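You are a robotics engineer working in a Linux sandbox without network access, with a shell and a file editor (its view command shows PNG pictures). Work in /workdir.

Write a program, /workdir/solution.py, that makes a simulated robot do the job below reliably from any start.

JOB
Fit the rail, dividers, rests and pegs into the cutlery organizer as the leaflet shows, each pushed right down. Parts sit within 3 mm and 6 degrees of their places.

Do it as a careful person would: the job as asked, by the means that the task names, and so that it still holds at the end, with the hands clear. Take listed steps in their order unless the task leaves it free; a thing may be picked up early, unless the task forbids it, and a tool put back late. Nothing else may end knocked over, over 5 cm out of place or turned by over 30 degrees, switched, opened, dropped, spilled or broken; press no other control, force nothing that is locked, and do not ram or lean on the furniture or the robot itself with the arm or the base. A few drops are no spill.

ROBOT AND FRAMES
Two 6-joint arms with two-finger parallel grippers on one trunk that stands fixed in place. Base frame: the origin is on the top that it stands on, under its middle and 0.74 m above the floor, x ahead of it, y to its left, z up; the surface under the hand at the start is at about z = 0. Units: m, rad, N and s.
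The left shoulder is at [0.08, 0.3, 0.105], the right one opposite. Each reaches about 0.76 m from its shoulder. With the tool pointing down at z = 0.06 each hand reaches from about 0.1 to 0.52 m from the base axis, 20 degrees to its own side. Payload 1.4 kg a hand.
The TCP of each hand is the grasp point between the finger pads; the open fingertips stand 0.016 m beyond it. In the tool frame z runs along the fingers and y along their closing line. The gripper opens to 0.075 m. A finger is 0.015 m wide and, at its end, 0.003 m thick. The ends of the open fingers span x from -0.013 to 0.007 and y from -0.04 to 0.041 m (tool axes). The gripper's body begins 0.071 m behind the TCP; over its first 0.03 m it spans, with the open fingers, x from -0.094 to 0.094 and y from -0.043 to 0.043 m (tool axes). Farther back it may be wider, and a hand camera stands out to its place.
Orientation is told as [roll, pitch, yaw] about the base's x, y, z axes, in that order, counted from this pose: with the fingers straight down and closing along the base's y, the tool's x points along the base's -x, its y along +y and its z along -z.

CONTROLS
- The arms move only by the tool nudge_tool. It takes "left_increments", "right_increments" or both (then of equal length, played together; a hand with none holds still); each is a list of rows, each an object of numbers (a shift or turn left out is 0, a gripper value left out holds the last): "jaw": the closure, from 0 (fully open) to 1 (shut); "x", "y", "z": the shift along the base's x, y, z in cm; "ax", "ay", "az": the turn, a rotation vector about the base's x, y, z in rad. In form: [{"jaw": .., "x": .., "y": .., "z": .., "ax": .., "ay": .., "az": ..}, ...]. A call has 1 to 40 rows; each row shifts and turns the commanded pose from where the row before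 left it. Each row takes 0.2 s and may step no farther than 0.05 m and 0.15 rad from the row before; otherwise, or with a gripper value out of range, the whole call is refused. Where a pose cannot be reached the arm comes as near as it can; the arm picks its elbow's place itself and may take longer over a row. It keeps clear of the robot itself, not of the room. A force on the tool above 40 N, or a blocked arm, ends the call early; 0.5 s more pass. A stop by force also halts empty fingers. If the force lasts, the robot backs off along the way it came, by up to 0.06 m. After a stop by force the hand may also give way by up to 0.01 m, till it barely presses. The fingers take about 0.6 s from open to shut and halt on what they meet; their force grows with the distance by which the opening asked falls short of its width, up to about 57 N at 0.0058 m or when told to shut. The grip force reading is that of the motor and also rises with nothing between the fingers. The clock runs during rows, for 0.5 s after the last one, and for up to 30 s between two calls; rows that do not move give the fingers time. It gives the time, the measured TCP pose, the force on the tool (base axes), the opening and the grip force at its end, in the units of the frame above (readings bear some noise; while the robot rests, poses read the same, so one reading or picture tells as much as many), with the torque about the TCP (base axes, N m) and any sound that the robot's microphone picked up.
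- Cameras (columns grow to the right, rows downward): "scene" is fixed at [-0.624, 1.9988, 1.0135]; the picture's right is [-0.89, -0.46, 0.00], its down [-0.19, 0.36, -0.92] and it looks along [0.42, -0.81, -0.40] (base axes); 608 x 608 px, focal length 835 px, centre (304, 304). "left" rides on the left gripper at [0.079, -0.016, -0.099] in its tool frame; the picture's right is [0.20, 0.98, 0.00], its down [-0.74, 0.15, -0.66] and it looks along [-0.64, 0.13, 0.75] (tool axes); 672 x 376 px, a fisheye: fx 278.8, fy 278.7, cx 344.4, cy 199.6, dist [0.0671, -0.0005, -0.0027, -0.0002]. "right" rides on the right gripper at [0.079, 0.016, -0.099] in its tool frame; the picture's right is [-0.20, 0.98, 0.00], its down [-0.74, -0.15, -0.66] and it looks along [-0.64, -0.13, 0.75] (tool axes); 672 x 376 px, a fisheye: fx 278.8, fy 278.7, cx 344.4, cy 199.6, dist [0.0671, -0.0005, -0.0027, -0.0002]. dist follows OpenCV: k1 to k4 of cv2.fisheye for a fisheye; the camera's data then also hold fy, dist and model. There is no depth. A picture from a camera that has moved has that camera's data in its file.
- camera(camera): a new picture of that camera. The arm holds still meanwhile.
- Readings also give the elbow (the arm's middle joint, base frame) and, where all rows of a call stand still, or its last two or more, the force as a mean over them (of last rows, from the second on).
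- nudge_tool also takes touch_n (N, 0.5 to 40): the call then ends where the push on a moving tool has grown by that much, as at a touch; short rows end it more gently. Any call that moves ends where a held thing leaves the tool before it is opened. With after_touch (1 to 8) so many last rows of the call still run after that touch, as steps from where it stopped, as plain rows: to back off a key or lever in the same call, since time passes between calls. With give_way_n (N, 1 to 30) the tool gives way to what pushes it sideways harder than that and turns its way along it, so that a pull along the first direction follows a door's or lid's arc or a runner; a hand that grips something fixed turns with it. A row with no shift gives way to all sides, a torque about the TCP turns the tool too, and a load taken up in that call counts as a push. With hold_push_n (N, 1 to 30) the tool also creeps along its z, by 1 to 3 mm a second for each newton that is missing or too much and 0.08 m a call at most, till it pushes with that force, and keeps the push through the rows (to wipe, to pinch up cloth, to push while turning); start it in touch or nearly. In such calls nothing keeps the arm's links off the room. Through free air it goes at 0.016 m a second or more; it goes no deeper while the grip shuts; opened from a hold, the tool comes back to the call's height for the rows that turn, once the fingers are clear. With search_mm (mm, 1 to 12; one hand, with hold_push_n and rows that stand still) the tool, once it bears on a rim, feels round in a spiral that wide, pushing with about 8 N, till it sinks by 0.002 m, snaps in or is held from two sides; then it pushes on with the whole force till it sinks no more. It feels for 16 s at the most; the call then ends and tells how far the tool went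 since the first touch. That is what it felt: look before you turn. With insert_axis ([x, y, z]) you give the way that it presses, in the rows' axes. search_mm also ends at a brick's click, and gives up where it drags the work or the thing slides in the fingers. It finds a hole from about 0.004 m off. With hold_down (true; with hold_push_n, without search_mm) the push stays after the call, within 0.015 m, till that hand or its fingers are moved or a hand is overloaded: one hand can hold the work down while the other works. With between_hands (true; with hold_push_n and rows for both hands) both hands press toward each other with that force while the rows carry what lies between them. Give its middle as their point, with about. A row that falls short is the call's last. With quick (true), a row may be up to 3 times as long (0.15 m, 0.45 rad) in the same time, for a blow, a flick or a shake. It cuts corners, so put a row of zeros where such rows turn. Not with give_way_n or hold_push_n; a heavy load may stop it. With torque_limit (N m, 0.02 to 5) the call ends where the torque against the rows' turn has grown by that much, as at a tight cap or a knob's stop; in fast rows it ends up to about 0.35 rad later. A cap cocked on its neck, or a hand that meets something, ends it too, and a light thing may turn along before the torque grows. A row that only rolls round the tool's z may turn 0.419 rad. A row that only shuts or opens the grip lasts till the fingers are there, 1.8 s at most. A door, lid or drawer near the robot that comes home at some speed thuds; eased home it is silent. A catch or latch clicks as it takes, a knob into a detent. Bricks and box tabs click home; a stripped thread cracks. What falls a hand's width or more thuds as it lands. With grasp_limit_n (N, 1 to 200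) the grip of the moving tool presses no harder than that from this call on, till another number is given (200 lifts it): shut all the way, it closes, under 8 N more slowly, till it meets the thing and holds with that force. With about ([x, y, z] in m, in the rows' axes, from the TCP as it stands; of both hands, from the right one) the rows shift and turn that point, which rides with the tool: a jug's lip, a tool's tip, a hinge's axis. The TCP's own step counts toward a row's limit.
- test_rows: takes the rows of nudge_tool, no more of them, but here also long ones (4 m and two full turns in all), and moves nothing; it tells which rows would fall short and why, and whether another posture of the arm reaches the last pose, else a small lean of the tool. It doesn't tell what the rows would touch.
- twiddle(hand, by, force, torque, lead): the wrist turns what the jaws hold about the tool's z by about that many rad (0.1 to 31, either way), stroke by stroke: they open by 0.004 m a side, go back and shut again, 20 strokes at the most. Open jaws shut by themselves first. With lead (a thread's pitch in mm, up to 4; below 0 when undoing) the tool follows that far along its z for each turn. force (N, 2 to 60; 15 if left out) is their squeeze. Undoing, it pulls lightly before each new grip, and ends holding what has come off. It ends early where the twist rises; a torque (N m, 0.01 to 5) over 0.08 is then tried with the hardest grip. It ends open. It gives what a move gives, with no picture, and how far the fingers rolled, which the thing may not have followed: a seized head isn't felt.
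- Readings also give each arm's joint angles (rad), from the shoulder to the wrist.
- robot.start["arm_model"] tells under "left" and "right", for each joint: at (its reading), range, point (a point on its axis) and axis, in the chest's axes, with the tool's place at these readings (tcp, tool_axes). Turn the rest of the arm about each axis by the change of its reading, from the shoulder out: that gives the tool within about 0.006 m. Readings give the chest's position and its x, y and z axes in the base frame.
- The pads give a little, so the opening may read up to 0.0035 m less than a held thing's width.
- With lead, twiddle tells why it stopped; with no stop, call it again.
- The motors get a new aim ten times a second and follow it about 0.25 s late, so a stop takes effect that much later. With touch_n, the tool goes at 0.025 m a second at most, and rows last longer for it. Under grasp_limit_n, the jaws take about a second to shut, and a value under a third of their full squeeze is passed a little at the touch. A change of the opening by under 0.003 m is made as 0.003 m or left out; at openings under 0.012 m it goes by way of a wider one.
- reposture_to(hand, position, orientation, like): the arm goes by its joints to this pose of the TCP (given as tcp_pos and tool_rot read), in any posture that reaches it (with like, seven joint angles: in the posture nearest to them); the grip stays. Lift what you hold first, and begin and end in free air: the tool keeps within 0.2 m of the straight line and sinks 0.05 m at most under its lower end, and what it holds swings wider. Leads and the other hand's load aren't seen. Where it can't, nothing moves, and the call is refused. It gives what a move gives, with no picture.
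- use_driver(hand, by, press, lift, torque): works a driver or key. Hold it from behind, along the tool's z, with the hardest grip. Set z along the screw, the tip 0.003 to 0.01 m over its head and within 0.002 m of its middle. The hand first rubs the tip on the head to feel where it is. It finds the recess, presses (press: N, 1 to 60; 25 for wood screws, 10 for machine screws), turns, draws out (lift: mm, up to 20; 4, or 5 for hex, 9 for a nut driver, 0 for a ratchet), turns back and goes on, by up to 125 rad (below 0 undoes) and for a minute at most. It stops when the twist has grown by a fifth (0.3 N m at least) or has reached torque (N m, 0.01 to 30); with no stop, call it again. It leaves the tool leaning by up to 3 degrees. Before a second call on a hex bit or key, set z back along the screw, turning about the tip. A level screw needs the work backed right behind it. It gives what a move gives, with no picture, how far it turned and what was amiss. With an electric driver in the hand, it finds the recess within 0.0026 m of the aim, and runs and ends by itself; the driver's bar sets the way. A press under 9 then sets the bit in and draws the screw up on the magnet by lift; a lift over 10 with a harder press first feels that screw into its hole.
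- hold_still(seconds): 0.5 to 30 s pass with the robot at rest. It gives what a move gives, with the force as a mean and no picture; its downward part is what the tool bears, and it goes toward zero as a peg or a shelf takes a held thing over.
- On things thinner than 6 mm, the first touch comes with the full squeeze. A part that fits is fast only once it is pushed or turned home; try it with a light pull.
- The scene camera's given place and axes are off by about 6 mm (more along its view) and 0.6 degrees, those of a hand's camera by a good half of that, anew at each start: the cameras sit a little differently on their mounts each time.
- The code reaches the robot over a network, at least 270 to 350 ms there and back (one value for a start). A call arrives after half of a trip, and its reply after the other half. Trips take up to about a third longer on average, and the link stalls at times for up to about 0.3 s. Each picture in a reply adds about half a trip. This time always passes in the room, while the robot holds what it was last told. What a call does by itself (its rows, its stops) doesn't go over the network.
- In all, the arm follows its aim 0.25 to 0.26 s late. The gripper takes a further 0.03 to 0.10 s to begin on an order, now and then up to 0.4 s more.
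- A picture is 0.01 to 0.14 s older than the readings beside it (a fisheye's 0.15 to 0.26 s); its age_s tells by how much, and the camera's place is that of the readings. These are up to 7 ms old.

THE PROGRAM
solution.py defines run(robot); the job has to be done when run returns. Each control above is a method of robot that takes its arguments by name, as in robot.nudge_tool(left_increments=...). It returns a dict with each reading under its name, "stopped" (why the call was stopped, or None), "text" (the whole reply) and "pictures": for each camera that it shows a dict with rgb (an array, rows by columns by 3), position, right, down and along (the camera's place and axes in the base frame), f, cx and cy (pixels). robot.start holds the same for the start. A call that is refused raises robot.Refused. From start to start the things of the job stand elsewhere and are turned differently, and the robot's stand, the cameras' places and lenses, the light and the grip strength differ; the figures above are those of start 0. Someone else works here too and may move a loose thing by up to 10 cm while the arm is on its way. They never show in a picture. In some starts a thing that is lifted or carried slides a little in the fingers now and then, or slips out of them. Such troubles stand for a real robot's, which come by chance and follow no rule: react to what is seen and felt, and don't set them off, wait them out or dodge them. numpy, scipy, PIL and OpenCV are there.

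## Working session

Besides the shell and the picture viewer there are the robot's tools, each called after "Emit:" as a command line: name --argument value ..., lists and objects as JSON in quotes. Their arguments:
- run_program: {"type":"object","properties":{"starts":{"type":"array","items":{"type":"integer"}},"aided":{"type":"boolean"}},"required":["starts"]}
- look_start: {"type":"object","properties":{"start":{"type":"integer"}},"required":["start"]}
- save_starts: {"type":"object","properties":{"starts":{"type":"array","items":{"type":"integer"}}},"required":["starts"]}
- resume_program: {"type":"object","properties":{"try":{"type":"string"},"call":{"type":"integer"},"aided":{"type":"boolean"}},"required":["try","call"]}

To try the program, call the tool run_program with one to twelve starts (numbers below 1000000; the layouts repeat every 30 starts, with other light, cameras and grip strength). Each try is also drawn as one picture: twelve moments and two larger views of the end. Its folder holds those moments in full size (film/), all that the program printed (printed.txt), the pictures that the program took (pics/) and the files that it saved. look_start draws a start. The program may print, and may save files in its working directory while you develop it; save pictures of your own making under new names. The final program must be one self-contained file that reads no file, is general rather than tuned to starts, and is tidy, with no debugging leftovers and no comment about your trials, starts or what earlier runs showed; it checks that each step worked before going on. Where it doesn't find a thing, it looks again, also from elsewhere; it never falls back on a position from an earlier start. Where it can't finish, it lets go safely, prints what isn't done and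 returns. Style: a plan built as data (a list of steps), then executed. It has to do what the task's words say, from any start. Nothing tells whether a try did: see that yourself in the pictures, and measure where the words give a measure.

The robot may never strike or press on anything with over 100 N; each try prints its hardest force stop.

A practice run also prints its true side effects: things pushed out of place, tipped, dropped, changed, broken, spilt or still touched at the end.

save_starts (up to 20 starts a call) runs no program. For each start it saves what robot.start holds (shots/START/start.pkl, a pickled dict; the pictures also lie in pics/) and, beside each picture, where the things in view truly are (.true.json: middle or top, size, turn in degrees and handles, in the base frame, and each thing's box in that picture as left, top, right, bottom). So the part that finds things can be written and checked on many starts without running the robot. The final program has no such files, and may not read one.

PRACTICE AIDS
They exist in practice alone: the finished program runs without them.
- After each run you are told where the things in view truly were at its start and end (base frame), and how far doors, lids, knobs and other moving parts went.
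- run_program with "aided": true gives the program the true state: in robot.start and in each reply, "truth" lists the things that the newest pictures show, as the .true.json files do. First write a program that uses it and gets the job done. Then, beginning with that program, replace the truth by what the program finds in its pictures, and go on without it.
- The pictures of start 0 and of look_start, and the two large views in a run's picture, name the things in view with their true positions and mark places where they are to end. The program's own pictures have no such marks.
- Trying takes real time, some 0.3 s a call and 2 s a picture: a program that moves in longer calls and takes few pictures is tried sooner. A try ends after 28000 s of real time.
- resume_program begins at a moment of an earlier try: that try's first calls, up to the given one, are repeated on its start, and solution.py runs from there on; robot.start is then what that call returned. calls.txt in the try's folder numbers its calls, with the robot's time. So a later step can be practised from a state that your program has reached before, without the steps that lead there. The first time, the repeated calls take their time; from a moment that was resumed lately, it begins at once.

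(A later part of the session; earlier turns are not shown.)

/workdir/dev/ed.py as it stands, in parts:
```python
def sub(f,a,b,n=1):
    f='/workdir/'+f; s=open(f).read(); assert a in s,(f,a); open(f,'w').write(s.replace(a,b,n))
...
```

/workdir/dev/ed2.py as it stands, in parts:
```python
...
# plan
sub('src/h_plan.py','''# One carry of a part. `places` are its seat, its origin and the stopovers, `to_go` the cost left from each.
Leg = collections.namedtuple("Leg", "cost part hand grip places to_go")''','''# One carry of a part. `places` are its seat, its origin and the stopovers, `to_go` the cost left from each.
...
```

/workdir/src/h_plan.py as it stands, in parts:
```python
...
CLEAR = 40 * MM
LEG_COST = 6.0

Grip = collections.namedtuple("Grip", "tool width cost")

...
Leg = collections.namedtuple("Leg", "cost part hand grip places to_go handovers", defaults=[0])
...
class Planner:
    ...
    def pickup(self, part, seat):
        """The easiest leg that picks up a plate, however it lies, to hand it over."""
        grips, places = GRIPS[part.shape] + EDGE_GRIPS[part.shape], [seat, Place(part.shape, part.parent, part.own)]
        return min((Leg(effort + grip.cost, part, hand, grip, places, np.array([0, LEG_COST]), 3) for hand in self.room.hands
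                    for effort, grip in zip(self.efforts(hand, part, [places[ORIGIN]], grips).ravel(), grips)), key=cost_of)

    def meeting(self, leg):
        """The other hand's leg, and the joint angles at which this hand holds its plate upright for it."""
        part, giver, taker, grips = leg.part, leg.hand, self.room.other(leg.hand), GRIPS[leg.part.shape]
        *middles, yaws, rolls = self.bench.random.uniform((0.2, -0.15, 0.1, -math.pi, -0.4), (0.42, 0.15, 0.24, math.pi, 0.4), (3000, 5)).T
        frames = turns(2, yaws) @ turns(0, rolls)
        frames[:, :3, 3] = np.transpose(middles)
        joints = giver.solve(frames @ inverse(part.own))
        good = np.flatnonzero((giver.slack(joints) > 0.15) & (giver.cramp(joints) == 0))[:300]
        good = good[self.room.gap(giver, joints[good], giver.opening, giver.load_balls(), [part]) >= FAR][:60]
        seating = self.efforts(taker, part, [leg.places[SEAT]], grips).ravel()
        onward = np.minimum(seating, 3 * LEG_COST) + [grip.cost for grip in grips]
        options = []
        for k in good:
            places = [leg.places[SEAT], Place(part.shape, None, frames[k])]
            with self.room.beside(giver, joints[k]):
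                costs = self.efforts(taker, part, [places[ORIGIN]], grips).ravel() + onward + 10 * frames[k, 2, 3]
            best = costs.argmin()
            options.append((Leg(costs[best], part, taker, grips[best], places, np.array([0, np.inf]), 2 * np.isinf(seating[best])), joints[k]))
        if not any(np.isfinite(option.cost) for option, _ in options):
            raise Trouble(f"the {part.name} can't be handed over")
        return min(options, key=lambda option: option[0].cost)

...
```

Emit:
run_program --starts '[24,18,4,10,15,26]' --aided true

```text
start 24: the program ran to its end; ended at 1103 s after 316 calls; force stops 0; side effects: none; picture: runs/032_start24/film.png
truly, at the start (base frame, m): cutlery organizer middle [0.334, 0.313, 0.03], turned -85.0 degrees; cross rail middle [0.36, 0.68, 0.028], turned 0.0 degrees; long divider middle [0.305, 0.64, 0.028], turned 0.0 degrees; long divider middle [0.305, 0.6, 0.028], turned 0.0 degrees; long divider middle [0.305, 0.56, 0.028], turned 0.0 degrees; short divider middle [0.393, 0.015, 0.028], turned 0.0 degrees; short divider middle [0.393, -0.055, 0.028], turned 0.0 degrees; dish peg middle [0.26, 0.035, 0.043], turned -90.0 degrees; dish peg middle [0.26, -0.02, 0.043], turned -90.0 degrees; dish peg middle [0.26, -0.075, 0.043], turned -90.0 degrees; dish peg middle [0.315, 0.035, 0.043], turned -90.0 degrees; dish peg middle [0.315, -0.02, 0.043], turned -90.0 degrees; dish peg middle [0.315, -0.075, 0.043], turned -90.0 degrees; cutlery rest middle [0.113, 0.174, 0.02], turned -163.0 degrees; cutlery rest middle [0.054, 0.115, 0.02], turned 39.0 degrees; cutlery rest middle [0.087, -0.116, 0.02], turned -64.0 degrees
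truly, at the end (base frame, m): cutlery organizer middle [0.334, 0.313, 0.03], turned -85.0 degrees; cross rail middle [0.396, 0.319, 0.037], turned -85.0 degrees; long divider middle [0.305, 0.64, 0.028], turned 0.0 degrees; long divider middle [0.328, 0.517, 0.021], turned 6.0 degrees; long divider middle [0.324, 0.435, 0.037], turned 5.0 degrees; short divider middle [0.393, 0.015, 0.028], turned 0.0 degrees; short divider middle [0.393, -0.055, 0.028], turned 0.0 degrees; dish peg middle [0.26, 0.035, 0.043], turned -90.0 degrees; dish peg middle [0.26, -0.02, 0.043], turned -90.0 degrees; dish peg middle [0.26, -0.075, 0.043], turned -90.0 degrees; dish peg middle [0.315, 0.035, 0.043], turned -90.0 degrees; dish peg middle [0.315, -0.02, 0.043], turned -90.0 degrees; dish peg middle [0.315, -0.075, 0.043], turned -90.0 degrees; cutlery rest middle [0.113, 0.174, 0.02], turned -163.0 degrees; cutlery rest middle [0.054, 0.115, 0.02], turned 39.0 degrees; cutlery rest middle [0.087, -0.116, 0.02], turned -64.0 degrees
found 4 rail [386.3 319.5  42.5] yaw -91 tilt 94 | true (array([399., 307.,  41.]), -92.0, 90)
handed over
handed over
done cross rail 136
found 4 long divider [311.5 527.8  21.5] yaw 7 tilt 25 | true (array([328., 517.,  21.]), 6.0, 25)
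found 4 long divider [310.9 528.   21.5] yaw 7 tilt 26 | true (array([328., 517.,  21.]), 6.0, 25)
found 4 long divider [309.  528.4  22.8] yaw 7 tilt 25 | true (array([328., 517.,  21.]), 6.0, 25)
found 4 long divider [311.5 528.8  20.9] yaw 7 tilt 25 | true (array([328., 517.,  21.]), 6.0, 25)
found 4 long divider [311.6 526.3  20.6] yaw 7 tilt 39 | true (array([328., 517.,  21.]), 6.0, 25)
found 5 long divider [310.9 527.6  22.7] yaw 7 tilt 32 | true (array([328., 517.,  21.]), 6.0, 25)
found 4 long divider [312.4 532.1  26.9] yaw 7 tilt 22 | true (array([328., 517.,  21.]), 6.0, 25)
found 5 long divider [309.1 530.4  20.6] yaw 7 tilt 23 | true (array([328., 517.,  21.]), 6.0, 25)
found 4 long divider [307.6 532.8  21.4] yaw 7 tilt 14 | true (array([328., 517.,  21.]), 6.0, 25)
found 4 long divider [312.1 529.3  21.2] yaw 7 tilt 25 | true (array([328., 517.,  21.]), 6.0, 25)
found 4 long divider [311.6 527.2  19.4] yaw 6 tilt 32 | true (array([328., 517.,  21.]), 6.0, 25)
found 5 long divider [312.3 531.3  21.4] yaw 7 tilt 22 | true (array([328., 517.,  21.]), 6.0, 25)
found 4 long divider [310.7 529.8  21.7] yaw 7 tilt 25 | true (array([328., 517.,  21.]), 6.0, 25)
found 4 long divider [310.1 528.   22.3] yaw 7 tilt 31 | true (array([328., 517.,  21.]), 6.0, 25)
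Stopped, because long divider 2: it takes too many moves.
Not done: long divider 2, long divider 3, short divider 1, short divider 2
JUDGE BAD long divider 2(58,0,0) long divider 3(116,0,0) short divider 1(252,5,-9) short divider 2(192,5,-9) n4 [0.8 0. ]
cpu 262 pictures 114 troubles 15 jams 0

start 18: the program ran to its end; ended at 1185 s after 280 calls; force stops 0; side effects: none; picture: runs/032_start18/film.png
truly, at the start (base frame, m): cutlery organizer middle [0.325, 0.003, 0.03], turned -86.0 degrees; cross rail middle [0.36, 0.38, 0.028], turned 0.0 degrees; long divider middle [0.305, 0.34, 0.028], turned 0.0 degrees; long divider middle [0.305, 0.3, 0.028], turned 0.0 degrees; long divider middle [0.305, 0.26, 0.028], turned 0.0 degrees; short divider middle [0.393, -0.285, 0.028], turned 0.0 degrees; short divider middle [0.393, -0.355, 0.028], turned 0.0 degrees; dish peg middle [0.26, -0.265, 0.043], turned -90.0 degrees; dish peg middle [0.26, -0.32, 0.043], turned -90.0 degrees; dish peg middle [0.26, -0.375, 0.043], turned -90.0 degrees; dish peg middle [0.315, -0.265, 0.043], turned -90.0 degrees; dish peg middle [0.315, -0.32, 0.043], turned -90.0 degrees; dish peg middle [0.315, -0.375, 0.043], turned -90.0 degrees; cutlery rest middle [0.004, -0.121, 0.02], turned 80.0 degrees; cutlery rest middle [0.193, -0.48, 0.02], turned -177.0 degrees; leaflet middle [0.601, -0.016, 0.133], turned -90.0 degrees
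truly, at the end (base frame, m): cutlery organizer middle [0.325, 0.003, 0.03], turned -86.0 degrees; cross rail middle [0.483, 0.154, 0.003], turned -90.0 degrees; long divider middle [0.305, 0.34, 0.028], turned 0.0 degrees; long divider middle [0.305, 0.302, 0.028], turned 0.0 degrees; long divider middle [0.305, 0.26, 0.028], turned 0.0 degrees; short divider middle [0.393, -0.285, 0.028], turned 0.0 degrees; short divider middle [0.393, -0.355, 0.028], turned 0.0 degrees; dish peg middle [0.26, -0.265, 0.043], turned -90.0 degrees; dish peg middle [0.26, -0.32, 0.043], turned -90.0 degrees; dish peg middle [0.26, -0.375, 0.043], turned -90.0 degrees; dish peg middle [0.315, -0.265, 0.043], turned -90.0 degrees; dish peg middle [0.315, -0.32, 0.043], turned -90.0 degrees; dish peg middle [0.315, -0.375, 0.043], turned -90.0 degrees; cutlery rest middle [0.004, -0.121, 0.02], turned 80.0 degrees; cutlery rest middle [0.132, -0.204, 0.02], turned 17.0 degrees; cutlery rest middle [0.193, -0.48, 0.02], turned -177.0 degrees
found 7 rail [483.  168.1   3.5] yaw -89 tilt 90 | true (array([483., 154.,   3.]), -90.0, 90)
found 4 rail [483.5 170.1   3.6] yaw -89 tilt 90 | true (array([483., 154.,   3.]), -90.0, 90)
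found 5 rail [482.  168.8   3.9] yaw -89 tilt 91 | true (array([483., 154.,   3.]), -90.0, 90)
found 4 rail [482.4 168.8   3.9] yaw -89 tilt 90 | true (array([483., 154.,   3.]), -90.0, 90)
found 4 rail [481.5 174.5   3.1] yaw -90 tilt 89 | true (array([483., 154.,   3.]), -90.0, 90)
found 4 rail [481.9 169.    3.1] yaw -88 tilt 90 | true (array([483., 154.,   3.]), -90.0, 90)
found 4 rail [481.3 168.9   3.7] yaw -89 tilt 91 | true (array([483., 154.,   3.]), -90.0, 90)
found 5 rail [482.  169.5   2.9] yaw -89 tilt 91 | true (array([483., 154.,   3.]), -90.0, 90)
found 4 rail [481.3 171.1   2.9] yaw -89 tilt 90 | true (array([483., 154.,   3.]), -90.0, 90)
found 4 rail [481.7 171.3   4.2] yaw -88 tilt 90 | true (array([483., 154.,   3.]), -90.0, 90)
found 4 rail [481.2 168.8   3.8] yaw -89 tilt 89 | true (array([483., 154.,   3.]), -90.0, 90)
found 5 rail [480.9 168.8   5.2] yaw -89 tilt 92 | true (array([483., 154.,   3.]), -90.0, 90)
Stopped, because cross rail: it takes too many moves.
Not done: cross rail, long divider 1, long divider 2, long divider 3, short divider 1, short divider 2
JUDGE BAD cross rail(175,4,-34) long divider 1(136,4,-9) long divider 2(194,4,-9) long divider 3(252,4,-9) n6 [0, 0]
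cpu 252 pictures 112 troubles 13 jams 0

start 4: the program ran to its end; ended at 2409 s after 834 calls; force stops 0; side effects: none; picture: runs/032_start4/film.png
truly, at the start (base frame, m): cutlery organizer middle [0.326, -0.191, 0.03], turned 82.0 degrees; cross rail middle [0.36, 0.18, 0.028], turned 0.0 degrees; long divider middle [0.305, 0.14, 0.028], turned 0.0 degrees; long divider middle [0.305, 0.1, 0.028], turned 0.0 degrees; long divider middle [0.305, 0.06, 0.028], turned 0.0 degrees; short divider middle [0.393, -0.485, 0.028], turned 0.0 degrees; short divider middle [0.393, -0.555, 0.028], turned 0.0 degrees; dish peg middle [0.26, -0.465, 0.043], turned -90.0 degrees; dish peg middle [0.26, -0.52, 0.043], turned -90.0 degrees; dish peg middle [0.26, -0.575, 0.043], turned -90.0 degrees; dish peg middle [0.315, -0.465, 0.043], turned -90.0 degrees; dish peg middle [0.315, -0.52, 0.043], turned -90.0 degrees; dish peg middle [0.315, -0.575, 0.043], turned -90.0 degrees; cutlery rest middle [0.152, -0.457, 0.02], turned 63.0 degrees; cutlery rest middle [0.016, -0.426, 0.02], turned -123.0 degrees; cutlery rest middle [0.016, -0.561, 0.02], turned -34.0 degrees
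truly, at the end (base frame, m): cutlery organizer middle [0.326, -0.191, 0.03], turned 82.0 degrees; cross rail middle [0.264, -0.183, 0.037], turned 82.0 degrees; long divider middle [0.325, -0.197, 0.037], turned 173.0 degrees; long divider middle [0.309, -0.312, 0.037], turned 172.0 degrees; long divider middle [0.317, -0.254, 0.037], turned 172.0 degrees; short divider middle [0.246, -0.124, 0.037], turned 172.0 degrees; short divider middle [0.255, -0.063, 0.037], turned 171.0 degrees; dish peg middle [0.26, -0.465, 0.043], turned -90.0 degrees; dish peg middle [0.26, -0.52, 0.043], turned -90.0 degrees; dish peg middle [0.26, -0.575, 0.043], turned -90.0 degrees; dish peg middle [0.315, -0.465, 0.043], turned -90.0 degrees; dish peg middle [0.315, -0.52, 0.043], turned -90.0 degrees; dish peg middle [0.315, -0.575, 0.043], turned -90.0 degrees; cutlery rest middle [0.152, -0.457, 0.02], turned 63.0 degrees; cutlery rest middle [0.016, -0.426, 0.02], turned -123.0 degrees; cutlery rest middle [0.016, -0.561, 0.02], turned -34.0 degrees
found 4 rail [233.7 -38.3  60.5] yaw -56 tilt 78 | true (array([233., -35.,  60.]), -55.0, 78)
handed over
done cross rail 153
found 4 long divider [ 312.3 -307.5   44.1] yaw -146 tilt 93 | true (array([ 315., -303.,   46.]), -145.0, 93)
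handed over
handed over
handed over
handed over
handed over
handed over
handed over
handed over
handed over
handed over
handed over
handed over
handed over
handed over
handed over
handed over
handed over
handed over
done long divider 1 474
found 4 long divider [ 320.5 -226.4   45.9] yaw -151 tilt 81 | true (array([ 322., -223.,   46.]), -150.0, 81)
handed over
handed over
handed over
handed over
handed over
handed over
done long divider 2 686
All parts are fitted.
JUDGE OK [1.3 1. ]
cpu 167 pictures 244 troubles 8 jams 0

start 10: the program ran to its end; ended at 1333 s after 461 calls; force stops 0; side effects: none; picture: runs/032_start10/film.png
truly, at the start (base frame, m): cutlery organizer middle [0.309, 0.089, 0.03], turned 76.0 degrees; cross rail middle [0.36, 0.48, 0.028], turned 0.0 degrees; long divider middle [0.305, 0.44, 0.028], turned 0.0 degrees; long divider middle [0.305, 0.4, 0.028], turned 0.0 degrees; long divider middle [0.305, 0.36, 0.028], turned 0.0 degrees; short divider middle [0.393, -0.185, 0.028], turned 0.0 degrees; short divider middle [0.393, -0.255, 0.028], turned 0.0 degrees; dish peg middle [0.26, -0.165, 0.043], turned -90.0 degrees; dish peg middle [0.26, -0.22, 0.043], turned -90.0 degrees; dish peg middle [0.26, -0.275, 0.043], turned -90.0 degrees; dish peg middle [0.315, -0.165, 0.043], turned -90.0 degrees; dish peg middle [0.315, -0.22, 0.043], turned -90.0 degrees; dish peg middle [0.315, -0.275, 0.043], turned -90.0 degrees; cutlery rest middle [0.013, -0.12, 0.02], turned 58.0 degrees; cutlery rest middle [0.2, -0.22, 0.025], turned -90.0 degrees; cutlery rest middle [0.273, -0.368, 0.02], turned 46.0 degrees
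truly, at the end (base frame, m): cutlery organizer middle [0.309, 0.089, 0.03], turned 76.0 degrees; cross rail middle [0.249, 0.104, 0.037], turned 75.0 degrees; long divider middle [0.279, -0.029, 0.037], turned 166.0 degrees; long divider middle [0.292, 0.027, 0.037], turned 165.0 degrees; long divider middle [0.307, 0.084, 0.037], turned 165.0 degrees; short divider middle [0.239, 0.165, 0.037], turned 166.0 degrees; short divider middle [0.254, 0.225, 0.037], turned 165.0 degrees; dish peg middle [0.26, -0.165, 0.043], turned -90.0 degrees; dish peg middle [0.26, -0.22, 0.043], turned -90.0 degrees; dish peg middle [0.26, -0.275, 0.043], turned -90.0 degrees; dish peg middle [0.315, -0.165, 0.043], turned -90.0 degrees; dish peg middle [0.315, -0.22, 0.043], turned -90.0 degrees; dish peg middle [0.315, -0.275, 0.043], turned -90.0 degrees; cutlery rest middle [0.013, -0.12, 0.02], turned 58.0 degrees; cutlery rest middle [0.2, -0.22, 0.025], turned -90.0 degrees; cutlery rest middle [0.273, -0.368, 0.02], turned 46.0 degrees
found 4 long divider [161.8 516.4  20.9] yaw -0 tilt 1 | true (array([147., 515.,  22.]), 1.0, 0)
done long divider 2 229
found 4 long divider [288.9 464.   22.4] yaw 3 tilt 90 | true (array([276., 464.,  23.]), 4.0, 90)
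handed over
done long divider 3 301
found 4 short divider [ 397.2 -177.7   33. ] yaw -2 tilt 28 | true (array([ 397., -175.,   34.]), 0.0, 30)
done short divider 1 394
All parts are fitted.
JUDGE OK [1.5 1. ]
cpu 126 pictures 118 troubles 3 jams 0

start 15: the program ran to its end; ended at 3913 s after 1434 calls; force stops 0; side effects: none; picture: runs/032_start15/film.png
truly, at the start (base frame, m): cutlery organizer middle [0.315, 0.315, 0.03], turned 97.0 degrees; cross rail middle [0.36, 0.68, 0.028], turned 0.0 degrees; long divider middle [0.305, 0.64, 0.028], turned 0.0 degrees; long divider middle [0.305, 0.6, 0.028], turned 0.0 degrees; long divider middle [0.305, 0.56, 0.028], turned 0.0 degrees; short divider middle [0.393, 0.015, 0.028], turned 0.0 degrees; short divider middle [0.393, -0.055, 0.028], turned 0.0 degrees; dish peg middle [0.26, 0.035, 0.043], turned -90.0 degrees; dish peg middle [0.26, -0.02, 0.043], turned -90.0 degrees; dish peg middle [0.26, -0.075, 0.043], turned -90.0 degrees; dish peg middle [0.315, 0.035, 0.043], turned -90.0 degrees; dish peg middle [0.315, -0.02, 0.043], turned -90.0 degrees; dish peg middle [0.315, -0.075, 0.043], turned -90.0 degrees; cutlery rest middle [0.031, 0.112, 0.02], turned 151.0 degrees; cutlery rest middle [0.2, -0.02, 0.025], turned -90.0 degrees; cutlery rest middle [0.093, -0.016, 0.02], turned -5.0 degrees
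truly, at the end (base frame, m): cutlery organizer middle [0.315, 0.315, 0.03], turned 97.0 degrees; cross rail middle [0.255, 0.307, 0.037], turned 97.0 degrees; long divider middle [0.331, 0.194, 0.037], turned -173.0 degrees; long divider middle [0.324, 0.252, 0.037], turned -173.0 degrees; long divider middle [0.317, 0.309, 0.037], turned -173.0 degrees; short divider middle [0.393, 0.015, 0.028], turned 0.0 degrees; short divider middle [0.126, 0.575, 0.022], turned 179.0 degrees; dish peg middle [0.238, 0.083, 0.009], turned 81.0 degrees; dish peg middle [0.26, -0.02, 0.043], turned -90.0 degrees; dish peg middle [0.26, -0.075, 0.043], turned -90.0 degrees; dish peg middle [0.315, 0.035, 0.043], turned -90.0 degrees; dish peg middle [0.315, -0.02, 0.043], turned -90.0 degrees; dish peg middle [0.315, -0.075, 0.043], turned -90.0 degrees; cutlery rest middle [0.031, 0.112, 0.02], turned 151.0 degrees; cutlery rest middle [0.2, -0.02, 0.025], turned -90.0 degrees; cutlery rest middle [0.093, -0.016, 0.02], turned -5.0 degrees
found 4 rail [297.5 731.6   5.1] yaw 3 tilt 91 | true (array([308., 725.,   3.]), 2.0, 90)
found 4 rail [299.3 728.6   2.9] yaw 1 tilt 90 | true (array([310., 722.,   3.]), 0.0, 90)
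found 4 rail [300.5 727.8   4.1] yaw 1 tilt 88 | true (array([310., 722.,   3.]), 0.0, 90)
found 4 rail [301.3 737.1   3.9] yaw 1 tilt 90 | true (array([312., 730.,   3.]), 0.0, 90)
handed over
handed over
found 4 long divider [322.7 289.8  62.2] yaw -144 tilt 91 | true (array([327., 283.,  62.]), -145.0, 90)
handed over
handed over
done long divider 2 314
found 5 short divider [270.2 108.8  25.1] yaw -6 tilt 2 | true (array([269., 104.,  22.]), 173.0, 0)
found 4 short divider [266.1 106.8  23.5] yaw -2 tilt 6 | true (array([269., 104.,  22.]), 173.0, 0)
found 8 short divider [247.6  99.3  20.8] yaw -4 tilt 142 | true (array([269., 104.,  22.]), 173.0, 0)
found 8 short divider [267.2 106.8  21.4] yaw -5 tilt 177 | true (array([269., 104.,  22.]), 173.0, 0)
found 4 short divider [270.4 104.4  26.1] yaw -2 tilt 4 | true (array([269., 104.,  22.]), 173.0, 0)
Stopped, because short divider 1: it takes too many moves.
Not done: short divider 1, short divider 2
JUDGE BAD short divider 1(235,8,48) short divider 2(177,8,-15) n2 [1.6 0. ]
cpu 351 pictures 358 troubles 15 jams 80

start 26: the program ran to its end; ended at 1346 s after 379 calls; force stops 0; side effects: none; picture: runs/032_start26/film.png
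truly, at the start (base frame, m): cutlery organizer middle [0.331, 0.18, 0.03], turned -89.0 degrees; cross rail middle [0.36, 0.53, 0.028], turned 0.0 degrees; long divider middle [0.305, 0.49, 0.028], turned 0.0 degrees; long divider middle [0.305, 0.45, 0.028], turned 0.0 degrees; long divider middle [0.305, 0.41, 0.028], turned 0.0 degrees; short divider middle [0.393, -0.135, 0.028], turned 0.0 degrees; short divider middle [0.393, -0.205, 0.028], turned 0.0 degrees; dish peg middle [0.26, -0.115, 0.043], turned -90.0 degrees; dish peg middle [0.26, -0.17, 0.043], turned -90.0 degrees; dish peg middle [0.26, -0.225, 0.043], turned -90.0 degrees; dish peg middle [0.315, -0.115, 0.043], turned -90.0 degrees; dish peg middle [0.315, -0.17, 0.043], turned -90.0 degrees; dish peg middle [0.315, -0.225, 0.043], turned -90.0 degrees; cutlery rest middle [0.124, -0.032, 0.02], turned -59.0 degrees; cutlery rest middle [0.122, -0.138, 0.02], turned 151.0 degrees; cutlery rest middle [0.146, -0.252, 0.02], turned 64.0 degrees
truly, at the end (base frame, m): cutlery organizer middle [0.331, 0.18, 0.03], turned -89.0 degrees; cross rail middle [0.393, 0.181, 0.037], turned -89.0 degrees; long divider middle [0.332, 0.185, 0.037], turned 1.0 degrees; long divider middle [0.331, 0.243, 0.037], turned 1.0 degrees; long divider middle [0.33, 0.301, 0.037], turned 1.0 degrees; short divider middle [0.31, -0.098, 0.037], turned -1.0 degrees; short divider middle [0.393, -0.205, 0.028], turned 0.0 degrees; dish peg middle [0.26, -0.115, 0.043], turned -90.0 degrees; dish peg middle [0.26, -0.17, 0.043], turned -90.0 degrees; dish peg middle [0.26, -0.225, 0.043], turned -90.0 degrees; dish peg middle [0.315, -0.115, 0.043], turned -90.0 degrees; dish peg middle [0.315, -0.17, 0.043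], turned -90.0 degrees; dish peg middle [0.315, -0.225, 0.043], turned -90.0 degrees; cutlery rest middle [0.124, -0.032, 0.02], turned -59.0 degrees; cutlery rest middle [0.122, -0.138, 0.02], turned 151.0 degrees; cutlery rest middle [0.146, -0.252, 0.02], turned 64.0 degrees
found 4 long divider [324.2 395.1  40.8] yaw -1 tilt 1 | true (array([309., 399.,  42.]), 0.0, 0)
done long divider 1 141
found 4 short divider [ 315.9 -105.2   37.8] yaw -2 tilt 3 | true (array([310., -98.,  37.]), -1.0, 0)
found 7 short divider [ 316.7 -104.8   36.1] yaw -2 tilt 0 | true (array([310., -98.,  37.]), -1.0, 0)
found 4 short divider [ 316.7 -103.3   36.1] yaw -2 tilt 0 | true (array([310., -98.,  37.]), -1.0, 0)
found 4 short divider [ 316.9 -104.9   36.6] yaw -2 tilt 1 | true (array([310., -98.,  37.]), -1.0, 0)
found 4 short divider [ 315.8 -103.6   35.8] yaw -2 tilt 1 | true (array([310., -98.,  37.]), -1.0, 0)
found 4 short divider [ 316.  -104.6   37.6] yaw -3 tilt 1 | true (array([310., -98.,  37.]), -1.0, 0)
found 4 short divider [ 317.1 -105.9   36.1] yaw -2 tilt 1 | true (array([310., -98.,  37.]), -1.0, 0)
found 4 short divider [ 314.9 -104.1   34.5] yaw -2 tilt 1 | true (array([310., -98.,  37.]), -1.0, 0)
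found 4 short divider [ 319.4 -105.    37.1] yaw -2 tilt 0 | true (array([310., -98.,  37.]), -1.0, 0)
found 4 short divider [ 314.5 -104.9   35.1] yaw -2 tilt 1 | true (array([310., -98.,  37.]), -1.0, 0)
found 5 short divider [ 316.3 -105.6   35.9] yaw -2 tilt 1 | true (array([310., -98.,  37.]), -1.0, 0)
found 4 short divider [ 315.8 -104.5   36.8] yaw -3 tilt 1 | true (array([310., -98.,  37.]), -1.0, 0)
found 4 short divider [ 315.6 -104.4   36.4] yaw -3 tilt 0 | true (array([310., -98.,  37.]), -1.0, 0)
found 4 short divider [ 316.8 -105.9   35.3] yaw -2 tilt 1 | true (array([310., -98.,  37.]), -1.0, 0)
Stopped, because short divider 1: it takes too many moves.
Not done: short divider 1, short divider 2
JUDGE BAD short divider 1(249,2,0) short divider 2(196,2,0) n2 [1.5 0. ]
cpu 288 pictures 119 troubles 15 jams 0
```

```bash
cd /workdir && grep -E "=====|TROUBLE|STOP|DROPPED|hand_over |meeting|destination|find_plate|pick |grasp " runs/032_start4/trace.txt | cut -c1-170 | sed -n 14,60p
```

```text
[107 t366 p43] meeting cost 4 at [356.8 -76.9 116.1]
[110 t382 p44] grasp rail left tool [13.5  0.  35. ]
[121 t417 p47] hand_over done
[121 t417 p47] destination organizer [ 263.5 -186.3   15.2]
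[153 t493 p51] fit =========== long divider 1
[153 t493 p51] pick long divider right cost 12.1 at [307.4  96.2   6.1] tool [-43.7   0.   35. ] tilt 0.05
[153 t493 p51] grasp long divider right tool [-43.7   0.   35. ]
[162 t525 p54] pick done, slid [ 0.7 -0.2 -0.1  0.5  0.1 -0.2] w5.3
[162 t525 p54] destination organizer [ 307.  -316.1   15.2]
[164 t535 p54] DROPPED long divider row 16 24 [ 330.1 -284.7  129.4] tilt 1
[164 t535 p54] TROUBLE in put dropped
[169 t543 p55] find_plate
[177 t568 p59] find_plate -> long divider [ 312.3 -307.5   44.1] yaw -146 tilt 93 | true (array([ 315., -303.,   46.]), -145.0, 93)
[177 t568 p59] pick long divider right cost 1.3 at [ 300.2 -289.2   45.2] tool [-16. -14.  22.] tilt 1.57
[177 t568 p59] grasp long divider right tool [-16. -14.  22.]
[185 t600 p62] pick done, slid [-0.1 -0.2  0.2  0.8 -0.1 -2.1] w43.0
[185 t600 p62] hand_over long divider right
[185 t600 p62] meeting cost 23 at [374.2  96.7 105.8]
[188 t612 p63] grasp long divider left tool [-72.9   0.   35. ]
[199 t642 p66] hand_over done
[199 t642 p66] hand_over long divider left
[199 t642 p66] meeting cost 22 at [237.7 -49.8 113.4]
[201 t647 p67] grasp long divider right tool [58.3  0.  35. ]
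[211 t678 p70] hand_over done
[211 t678 p70] hand_over long divider right
[211 t678 p70] meeting cost 22 at [ 218.9 -120.5  102. ]
[213 t682 p71] grasp long divider left tool [-58.3   0.   35. ]
[222 t708 p74] hand_over done
[222 t708 p74] hand_over long divider left
[222 t708 p74] meeting cost 23 at [254.5 -64.9 162.8]
[224 t712 p75] grasp long divider right tool [58.3  0.  35. ]
[236 t749 p78] hand_over done
[236 t749 p78] hand_over long divider right
[236 t749 p78] meeting cost 22 at [206.4 -21.3 110.8]
[238 t754 p79] grasp long divider left tool [-58.3   0.   35. ]
[248 t783 p82] hand_over done
[248 t783 p82] hand_over long divider left
[248 t783 p82] meeting cost 22 at [ 249.4 -105.   117.6]
[250 t788 p83] grasp long divider right tool [58.3  0.  35. ]
[259 t815 p86] hand_over done
[259 t815 p86] hand_over long divider right
[259 t815 p86] meeting cost 22 at [240.9 -54.4 163.3]
[261 t818 p87] grasp long divider left tool [-58.3   0.   35. ]
[270 t844 p90] hand_over done
[270 t844 p90] hand_over long divider left
[270 t844 p90] meeting cost 23 at [249.1 -31.9 162.7]
[272 t848 p91] grasp long divider right tool [58.3  0.  35. ]
```

```bash
cd /workdir && grep -E "=====|TROUBLE|STOP|DROPPED|hand_over |meeting|destination|find_plate|pick " runs/032_start15/trace.txt | cut -c1-190 | sed -n 1,110p
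```

```text
[18 t80 p8] fit =========== cross rail
[35 t136 p16] pick rail left cost 8.2 at [351.3 686.3   5.9] tool [-27.   0.  35.] tilt 0.35
[45 t167 p19] pick done, slid [-0.1  0.4  0.  -0.6  0.1 -1.5] w5.4
[45 t167 p19] destination organizer [250.1 311.   15.3]
[46 t170 p19] STOP/SOUND stopped in row 7 (left hand): the held thing left the tool; the commanded pose is now the measured one ["left joints allow a turn about the tool's z of: [0.873, -3.1
[46 t170 p19] TROUBLE in put the left arm was stopped: stopped in row 7 (left hand): the held thing left the tool; the commanded pose is now the measured one
[50 t179 p20] find_plate
[59 t217 p24] find_plate -> rail [297.5 731.6   5.1] yaw 3 tilt 91 | true (array([308., 725.,   3.]), 2.0, 90)
[59 t217 p24] pick rail left cost 17.0 at [298.7 709.6   5.4] tool [-45. -14.  22.] tilt 1.57
[65 t240 p25] TROUBLE in grasp the rail isn't where it was
[65 t240 p25] TROUBLE in pick the rail isn't where it was
[66 t242 p25] find_plate
[75 t273 p29] find_plate -> rail [299.3 728.6   2.9] yaw 1 tilt 90 | true (array([310., 722.,   3.]), 0.0, 90)
[75 t273 p29] pick rail left cost 17.7 at [299.5 706.6   3. ] tool [-16. -14.  22.] tilt 1.57
[82 t303 p30] TROUBLE in grasp the rail isn't where it was
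[82 t303 p30] TROUBLE in pick the rail isn't where it was
[83 t306 p30] find_plate
[92 t336 p34] find_plate -> rail [300.5 727.8   4.1] yaw 1 tilt 88 | true (array([310., 722.,   3.]), 0.0, 90)
[92 t336 p34] pick rail left cost 21.2 at [300.8 705.8   3.5] tool [ 23. -14.  22.] tilt 1.57
[97 t356 p35] TROUBLE in grasp the rail isn't where it was
[97 t356 p35] TROUBLE in pick the rail isn't where it was
[98 t359 p35] find_plate
[107 t389 p39] find_plate -> rail [301.3 737.1   3.9] yaw 1 tilt 90 | true (array([312., 730.,   3.]), 0.0, 90)
[107 t389 p39] pick rail left cost 21.4 at [301.7 715.1   4. ] tool [-16. -14.  22.] tilt 1.57
[115 t415 p42] pick done, slid [ 0.   0.3  0.4 -0.  -0.   4.7] w42.7
[115 t415 p42] hand_over rail left
[115 t415 p42] meeting cost 21 at [ 319.3 -101.2  123.2]
[128 t462 p46] hand_over done
[128 t462 p46] hand_over rail right
[128 t462 p46] meeting cost 12 at [332.2  94.1 111.8]
[142 t500 p50] hand_over done
[142 t500 p50] destination organizer [249.8 312.8  15.2]
[173 t589 p54] fit =========== long divider 1
[173 t589 p54] pick long divider left cost 12.5 at [295.7 646.3   6.1] tool [-43.7   0.   35. ] tilt 0.10
[184 t621 p57] pick done, slid [-0.  -0.1  0.1 -0.4 -0.1 -0.1] w5.4
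[184 t621 p57] destination organizer [328.8 201.   15.3]
[219 t712 p62] fit =========== long divider 2
[219 t712 p62] pick long divider left cost 13.0 at [296.3 606.3   6.1] tool [-43.7   0.   35. ] tilt 0.10
[226 t734 p65] pick done, slid [-0.2 -0.5  0.  -1.2  0.   0.7] w5.1
[226 t734 p65] destination organizer [320.4 258.4  15.2]
[228 t744 p65] DROPPED long divider row 16 19 [332.2 276.9  90. ] tilt 1
[228 t744 p65] TROUBLE in put dropped
[233 t754 p66] find_plate
[243 t795 p70] find_plate -> long divider [322.7 289.8  62.2] yaw -144 tilt 91 | true (array([327., 283.,  62.]), -145.0, 90)
[243 t795 p70] pick long divider left cost 0.3 at [335.6 272.   62.4] tool [-16.  14.  22.] tilt 1.57
[252 t827 p73] pick done, slid [ 0.  -0.3 -0.2  0.7  0.1 -0.5] w42.9
[252 t827 p73] hand_over long divider left
[252 t827 p73] meeting cost 24 at [353.2 -32.  163.3]
[265 t869 p77] hand_over done
[265 t869 p77] hand_over long divider right
[265 t869 p77] meeting cost 10 at [306.  -99.  108.8]
[280 t911 p81] hand_over done
[280 t911 p81] destination organizer [320.4 258.3  15.3]
[314 t996 p86] fit =========== long divider 3
[314 t996 p86] pick long divider left cost 13.8 at [296.9 566.2   6.2] tool [-58.3   0.   35. ] tilt 0.10
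[322 t1019 p89] pick done, slid [-0.1  0.2  0.1 -1.3  0.1  0.1] w4.9
[322 t1019 p89] destination organizer [312.1 315.7  15.2]
[355 t1104 p94] fit =========== short divider 1
[355 t1104 p94] pick short divider right cost 19.3 at [394.1 -48.    5.9] tool [-14.5   0.   35. ] tilt 0.20
[365 t1133 p97] pick done, slid [-0.2 -0.2 -0.1 -0.5  0.1 -1.2] w5.1
[365 t1133 p97] destination None [110.   84.3   0. ]
[367 t1140 p97] DROPPED short divider row 10 18 [278.8  40.1 107.7] tilt 1
[367 t1140 p97] TROUBLE in put dropped
[370 t1145 p97] find_plate
[384 t1214 p102] find_plate -> short divider [270.2 108.8  25.1] yaw -6 tilt 2 | true (array([269., 104.,  22.]), 173.0, 0)
[384 t1214 p102] TROUBLE in plan the short divider can't be brought to its seat with any grip
[384 t1214 p102] find_plate
[394 t1265 p106] find_plate -> short divider [266.1 106.8  23.5] yaw -2 tilt 6 | true (array([269., 104.,  22.]), 173.0, 0)
[394 t1265 p106] TROUBLE in plan the short divider can't be brought to its seat with any grip
[394 t1265 p106] find_plate
[414 t1391 p114] find_plate -> short divider [247.6  99.3  20.8] yaw -4 tilt 142 | true (array([269., 104.,  22.]), 173.0, 0)
[414 t1391 p114] TROUBLE in plan the short divider can't be brought to its seat with any grip
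[414 t1391 p114] find_plate
[436 t1533 p122] find_plate -> short divider [267.2 106.8  21.4] yaw -5 tilt 177 | true (array([269., 104.,  22.]), 173.0, 0)
[436 t1533 p122] TROUBLE in plan the short divider can't be brought to its seat with any grip
[436 t1533 p122] find_plate
[445 t1574 p126] find_plate -> short divider [270.4 104.4  26.1] yaw -2 tilt 4 | true (array([269., 104.,  22.]), 173.0, 0)
[445 t1574 p126] pick short divider left cost 38.7 at [269.  104.3   4.2] tool [14.5  0.  35. ] tilt 0.30
[457 t1611 p130] pick done, slid [ 0.4 -0.7 -0.3  0.1 -0.2  1.3] w5.1
[457 t1611 p130] destination None [110.  574.3   0. ]
[473 t1657 p133] pick short divider left cost 10.2 at [112.7 574.5  -0. ] tool [14.5  0.  35. ] tilt 0.10
[482 t1683 p136] pick done, slid [-0.3 -2.4 -0.5  0.3 -0.1 -0.2] w5.1
[482 t1683 p136] destination organizer [215.2 363.1  15.2]
[638 t2034 p173] TROUBLE in insert the short divider won't go in
[638 t2034 p173] TROUBLE in put the short divider won't go in
[640 t2041 p173] destination None [112.7 574.5  -0. ]
[654 t2077 p176] pick short divider left cost 16.1 at [113.3 574.5   0. ] tool [14.5  0.  35. ] tilt 0.10
[661 t2093 p179] pick done, slid [-0.5 -0.6 -0.   0.3 -0.3 -1.5] w5.1
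[661 t2093 p179] destination organizer [214.2 363.1  15.2]
[832 t2485 p217] TROUBLE in insert the short divider won't go in
[832 t2485 p217] TROUBLE in put the short divider won't go in
[834 t2492 p217] destination None [110.  574.3   0. ]
[850 t2537 p220] pick short divider left cost 22.3 at [115.9 574.3  -0. ] tool [14.5  0.  35. ] tilt 0.10
[858 t2556 p223] pick done, slid [-0.3 -0.1  0.1  0.1 -0.1  1.3] w5.1
[858 t2556 p223] destination organizer [212.9 362.1  15.2]
[1025 t2939 p262] TROUBLE in insert the short divider won't go in
[1025 t2939 p262] TROUBLE in put the short divider won't go in
[1027 t2945 p262] destination None [115.9 574.3  -0. ]
[1043 t2989 p265] pick short divider left cost 25.1 at [119.8 576.1  -0. ] tool [-14.5   0.   35. ] tilt 0.20
[1051 t3011 p268] pick done, slid [-0.2 -0.2 -0.1  0.3 -0.1 -0.5] w5.1
[1051 t3011 p268] destination organizer [213.1 363.3  15.2]
[1194 t3330 p305] TROUBLE in insert the short divider won't go in
[1194 t3330 p305] TROUBLE in put the short divider won't go in
[1196 t3336 p305] destination None [110.  574.3   0. ]
[1210 t3373 p308] pick short divider left cost 25.3 at [110.2 575.8   0. ] tool [ 7.2  0.  35. ] tilt 0.05
[1218 t3394 p311] pick done, slid [ 0.2  0.   0.6 -1.1  0.3  0.5] w5.1
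[1218 t3394 p311] destination organizer [216.3 361.8  15.2]
[1389 t3794 p348] TROUBLE in insert the short divider won't go in
[1389 t3794 p348] TROUBLE in put the short divider won't go in
[1391 t3800 p348] destination None [110.  574.3   0. ]
```

```bash
cd /workdir && for s in 26 24 18; do echo == $s; grep -E "=====|TROUBLE|STOP|DROPPED|hand_over |meeting|destination|find_plate ->|pick " runs/032_start$s/trace.txt | cut -c1-170 | grep -A6 DROPPED | tail -9; done
```

```text
== 26
[141 t436 p38] fit =========== long divider 2
--
[231 t657 p58] DROPPED short divider row 7 13 [334.7 -85.7 107.6] tilt 0
[231 t657 p58] TROUBLE in put dropped
[244 t699 p62] find_plate -> short divider [ 315.9 -105.2   37.8] yaw -2 tilt 3 | true (array([310., -98.,  37.]), -1.0, 0)
[244 t699 p62] TROUBLE in plan the short divider can't be brought to its seat with any grip
[260 t787 p69] find_plate -> short divider [ 316.7 -104.8   36.1] yaw -2 tilt 0 | true (array([310., -98.,  37.]), -1.0, 0)
[260 t787 p69] TROUBLE in plan the short divider can't be brought to its seat with any grip
[270 t840 p73] find_plate -> short divider [ 316.7 -103.3   36.1] yaw -2 tilt 0 | true (array([310., -98.,  37.]), -1.0, 0)
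== 24
[77 t279 p31] meeting cost 22 at [ 212.6 -138.7  130.6]
--
[184 t559 p54] DROPPED long divider row 6 11 [320.6 511.7  87.7] tilt 2
[184 t559 p54] TROUBLE in put dropped
[194 t586 p58] find_plate -> long divider [311.5 527.8  21.5] yaw 7 tilt 25 | true (array([328., 517.,  21.]), 6.0, 25)
[194 t586 p58] TROUBLE in plan the long divider can't be brought to its seat with any grip
[203 t620 p62] find_plate -> long divider [310.9 528.   21.5] yaw 7 tilt 26 | true (array([328., 517.,  21.]), 6.0, 25)
[203 t620 p62] TROUBLE in plan the long divider can't be brought to its seat with any grip
[211 t654 p66] find_plate -> long divider [309.  528.4  22.8] yaw 7 tilt 25 | true (array([328., 517.,  21.]), 6.0, 25)
== 18
[137 t484 p57] DROPPED rail row 14 19 [419.9 138.6 153.7] tilt 8
[137 t484 p57] TROUBLE in put dropped
[156 t575 p64] find_plate -> rail [483.  168.1   3.5] yaw -89 tilt 90 | true (array([483., 154.,   3.]), -90.0, 90)
[156 t575 p64] TROUBLE in plan the rail can't be brought to its seat with any grip
[164 t610 p68] find_plate -> rail [483.5 170.1   3.6] yaw -89 tilt 90 | true (array([483., 154.,   3.]), -90.0, 90)
[164 t610 p68] TROUBLE in plan the rail can't be brought to its seat with any grip
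[176 t672 p73] find_plate -> rail [482.  168.8   3.9] yaw -89 tilt 91 | true (array([483., 154.,   3.]), -90.0, 90)
```

```bash
cd /workdir/dev && cat > /tmp/e2.py <<'EOF'
from ed import *
sub('src/h_plan.py','''            best = costs.argmin()
            options.append((Leg(costs[best], part, taker, grips[best], places, np.array([0, np.inf]), 2 * np.isinf(seating[best])), joints[k]))
''','''            options.append((Leg(costs.min(), part, taker, grips[costs.argmin()], places, np.array([0, np.inf]), back), joints[k]))
''')
sub('src/h_plan.py','''        options = []
        for k in good:''','''        options, back = [], HANDOVERS * np.isinf(seating).all()
        for k in good:''')
sub('src/h_plan.py','''np.array([0, LEG_COST]), 3) for hand''','''np.array([0, LEG_COST]), HANDOVERS) for hand''')
sub('src/h_plan.py','''LEG_COST = 6.0
''','''LEG_COST = 6.0
HANDOVERS = 3
''')
EOF
PYTHONPATH=. python3 /tmp/e2.py; cat p1.py; cat f8.py; ls
```

```text
from lib import *
def truth(s):
    T={}
    for f in glob.glob(f'/workdir/shots/{s}/pics/*.true.json'):
        for t in json.load(open(f))['things']: T[t['name'],tuple(t['centre'])]=t
    return list(T.values())
def setup(s):
    class R: start=pickle.load(open(f'/workdir/shots/{s}/start.pkl','rb'))
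    job=Job(R); b=job.bench; T=truth(s)
    by=lambda n:[t for t in T if t['name']==n]
    t=by('cutlery organizer')[0]; b.tray.put(None,flat(*t['centre'][:2],t['yaw']*DEG),SNUG)
    r=by('cross rail')[0]; b.rack.put(None,flat(r['centre'][0]-0.055,r['centre'][1]-0.06,0),SNUG)
    sd=by('short divider'); b.board.put(None,flat(sd[0]['centre'][0]-0.088,np.mean([u['centre'][1] for u in sd]),0),SNUG)
    b.middle=(b.rack.frame[1,3]+b.board.frame[1,3])/2
    front = max(carry(f.frame, f.shape.corners)[:, 0].max() for f in (b.tray,b.rack,b.board)) + 0.015
    b.room.fences = [(SURROUNDINGS, shift(y=b.middle)),(LEAFLET, shift(front, b.tray.frame[1, 3]) @ turn(y=LEAFLET_LEAN))]
    for u in by('cutlery rest'):
        k=1 if u['tilt']>60 else 2 if u['tilt']>10 else 0
        F=shift(z=0.0057*(k==0 and u['centre'][2]>0.023))@turn(z=u['yaw']*DEG)@ATTITUDES[REST][k]; c=carry(F,(0,0,0.01))
        b.add('rest',REST).put(None,shift(u['centre'][0]-c[0],u['centre'][1]-c[1])@F,SNUG)
    return job,T
def simulate(s):
    job,T=setup(s); b=job.bench; out=[]
    for st in PLAN:
        spare=[t for t in b.things if t.shape is st.shape and t not in job.fitted.values()]; txt=''
        for k in range(5 if spare else 0):
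            try:
                leg=job.planner.plan(spare,job.seat(st)); p=leg.part; spare=[p]
                if not k: txt+='%.0f'%leg.cost
                p.put(leg.hand.tool,inverse(leg.grip.tool),SNUG); leg.hand.load=p
                pl=job.planner.destination(leg); leg.hand.load=None; p.put(pl.fixture,pl.local,SNUG); txt+=leg.hand.name[0]
                if st.shape in (RAIL,LONG_DIVIDER): txt+='%+.0f'%(leg.grip.tool[0,3]*1000*np.sign(leg.grip.tool[0,0]))
                if job.seat(st).holds(p): job.fitted[st]=p; break
            except Trouble as e: txt+='FAIL'; break
        out.append(txt)
    print(s,' '.join(out),'n%d'%len([t for t in b.things if t.shape is REST]),flush=True)
if __name__=='__main__':
    for s in sys.argv[1:]:
        t0=time.time(); simulate(int(s))
from f5 import *
seen={}
for name,E,p,O,true in cases(sys.argv[1:]):
    if not true: continue
    key=(name.split('#')[0],tuple(np.round(true['centre'],1))); seen[key]=seen.get(key,0)+1
    if seen[key]>(12 if '18' in name else 1): continue
    F=Fall(p,O,p.leaflet,np.random.default_rng(0)); sc=F.scores; box=[]
    F.scores=lambda t,r:box.append(sc(t,r)) or box[-1]
    for e in E: F.add(view(e))
    g=F.guess()[0]; d=norm(carry(g,p.shape.middle)-true['centre'])*1000
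    print(name,NAMES[p.shape][:5],'%4.0f'%d,'' if d<12 else 'BAD','tilt %.0f/%.0f'%(math.acos(g[2,2])/DEG,true['tilt']),'views',len(E),'score %.0f per view %.0f'%(box[-1].max(),box[-1].max()/len(E)),flush=True)
c0.py
c1.py
c2.sh
c3.py
c4.py
c5.py
cal1.pkl
cal1.py
cal2.py
cal3.py
drop.py
e1.py
e10.py
e2.py
e3.py
e4.py
e5.py
e6.py
e7.py
e8.py
e9.py
ed.py
ed1.py
ed2.py
edge.py
ex_base.py
f1.py
f2.py
f3.py
f4.py
f5.py
f6.py
f7.py
f8.py
fall2.py
fing1.py
fing2.py
fr1.py
fr2.py
fr3.py
geo1.py
geo2.py
geo3.py
geo4.py
geo5.py
geo6.py
geo7.py
geo8.py
geo9.py
h1.py
h2.py
h3.py
k1.py
k2.py
k3.py
k4.py
k5.py
k6.py
kin0.py
layouts.py
lib.py
m1.py
m2.py
m3.py
m4.py
mk.sh
mont.py
obs2.pkl
p1.py
p2.py
plot.py
poses1.pkl
poses2.pkl
poses3.pkl
poses4.pkl
q.py
r1.py
r1s.py
s1.py
s2.py
s3.py
s4.py
s5.py
s6.py
s7.py
s8.py
s9.py
selfcol.pkl
show.py
t1.py
t2.py
t_drops.py
t_falls.py
tp.sh
tr.sh
trace.py
v_a.py
v_g.py
v_n.py
view.py
x1.py
x2.py
x3.py
x4.py
x5.py
x6.py
x7.py
x8.py
x_common.py
```

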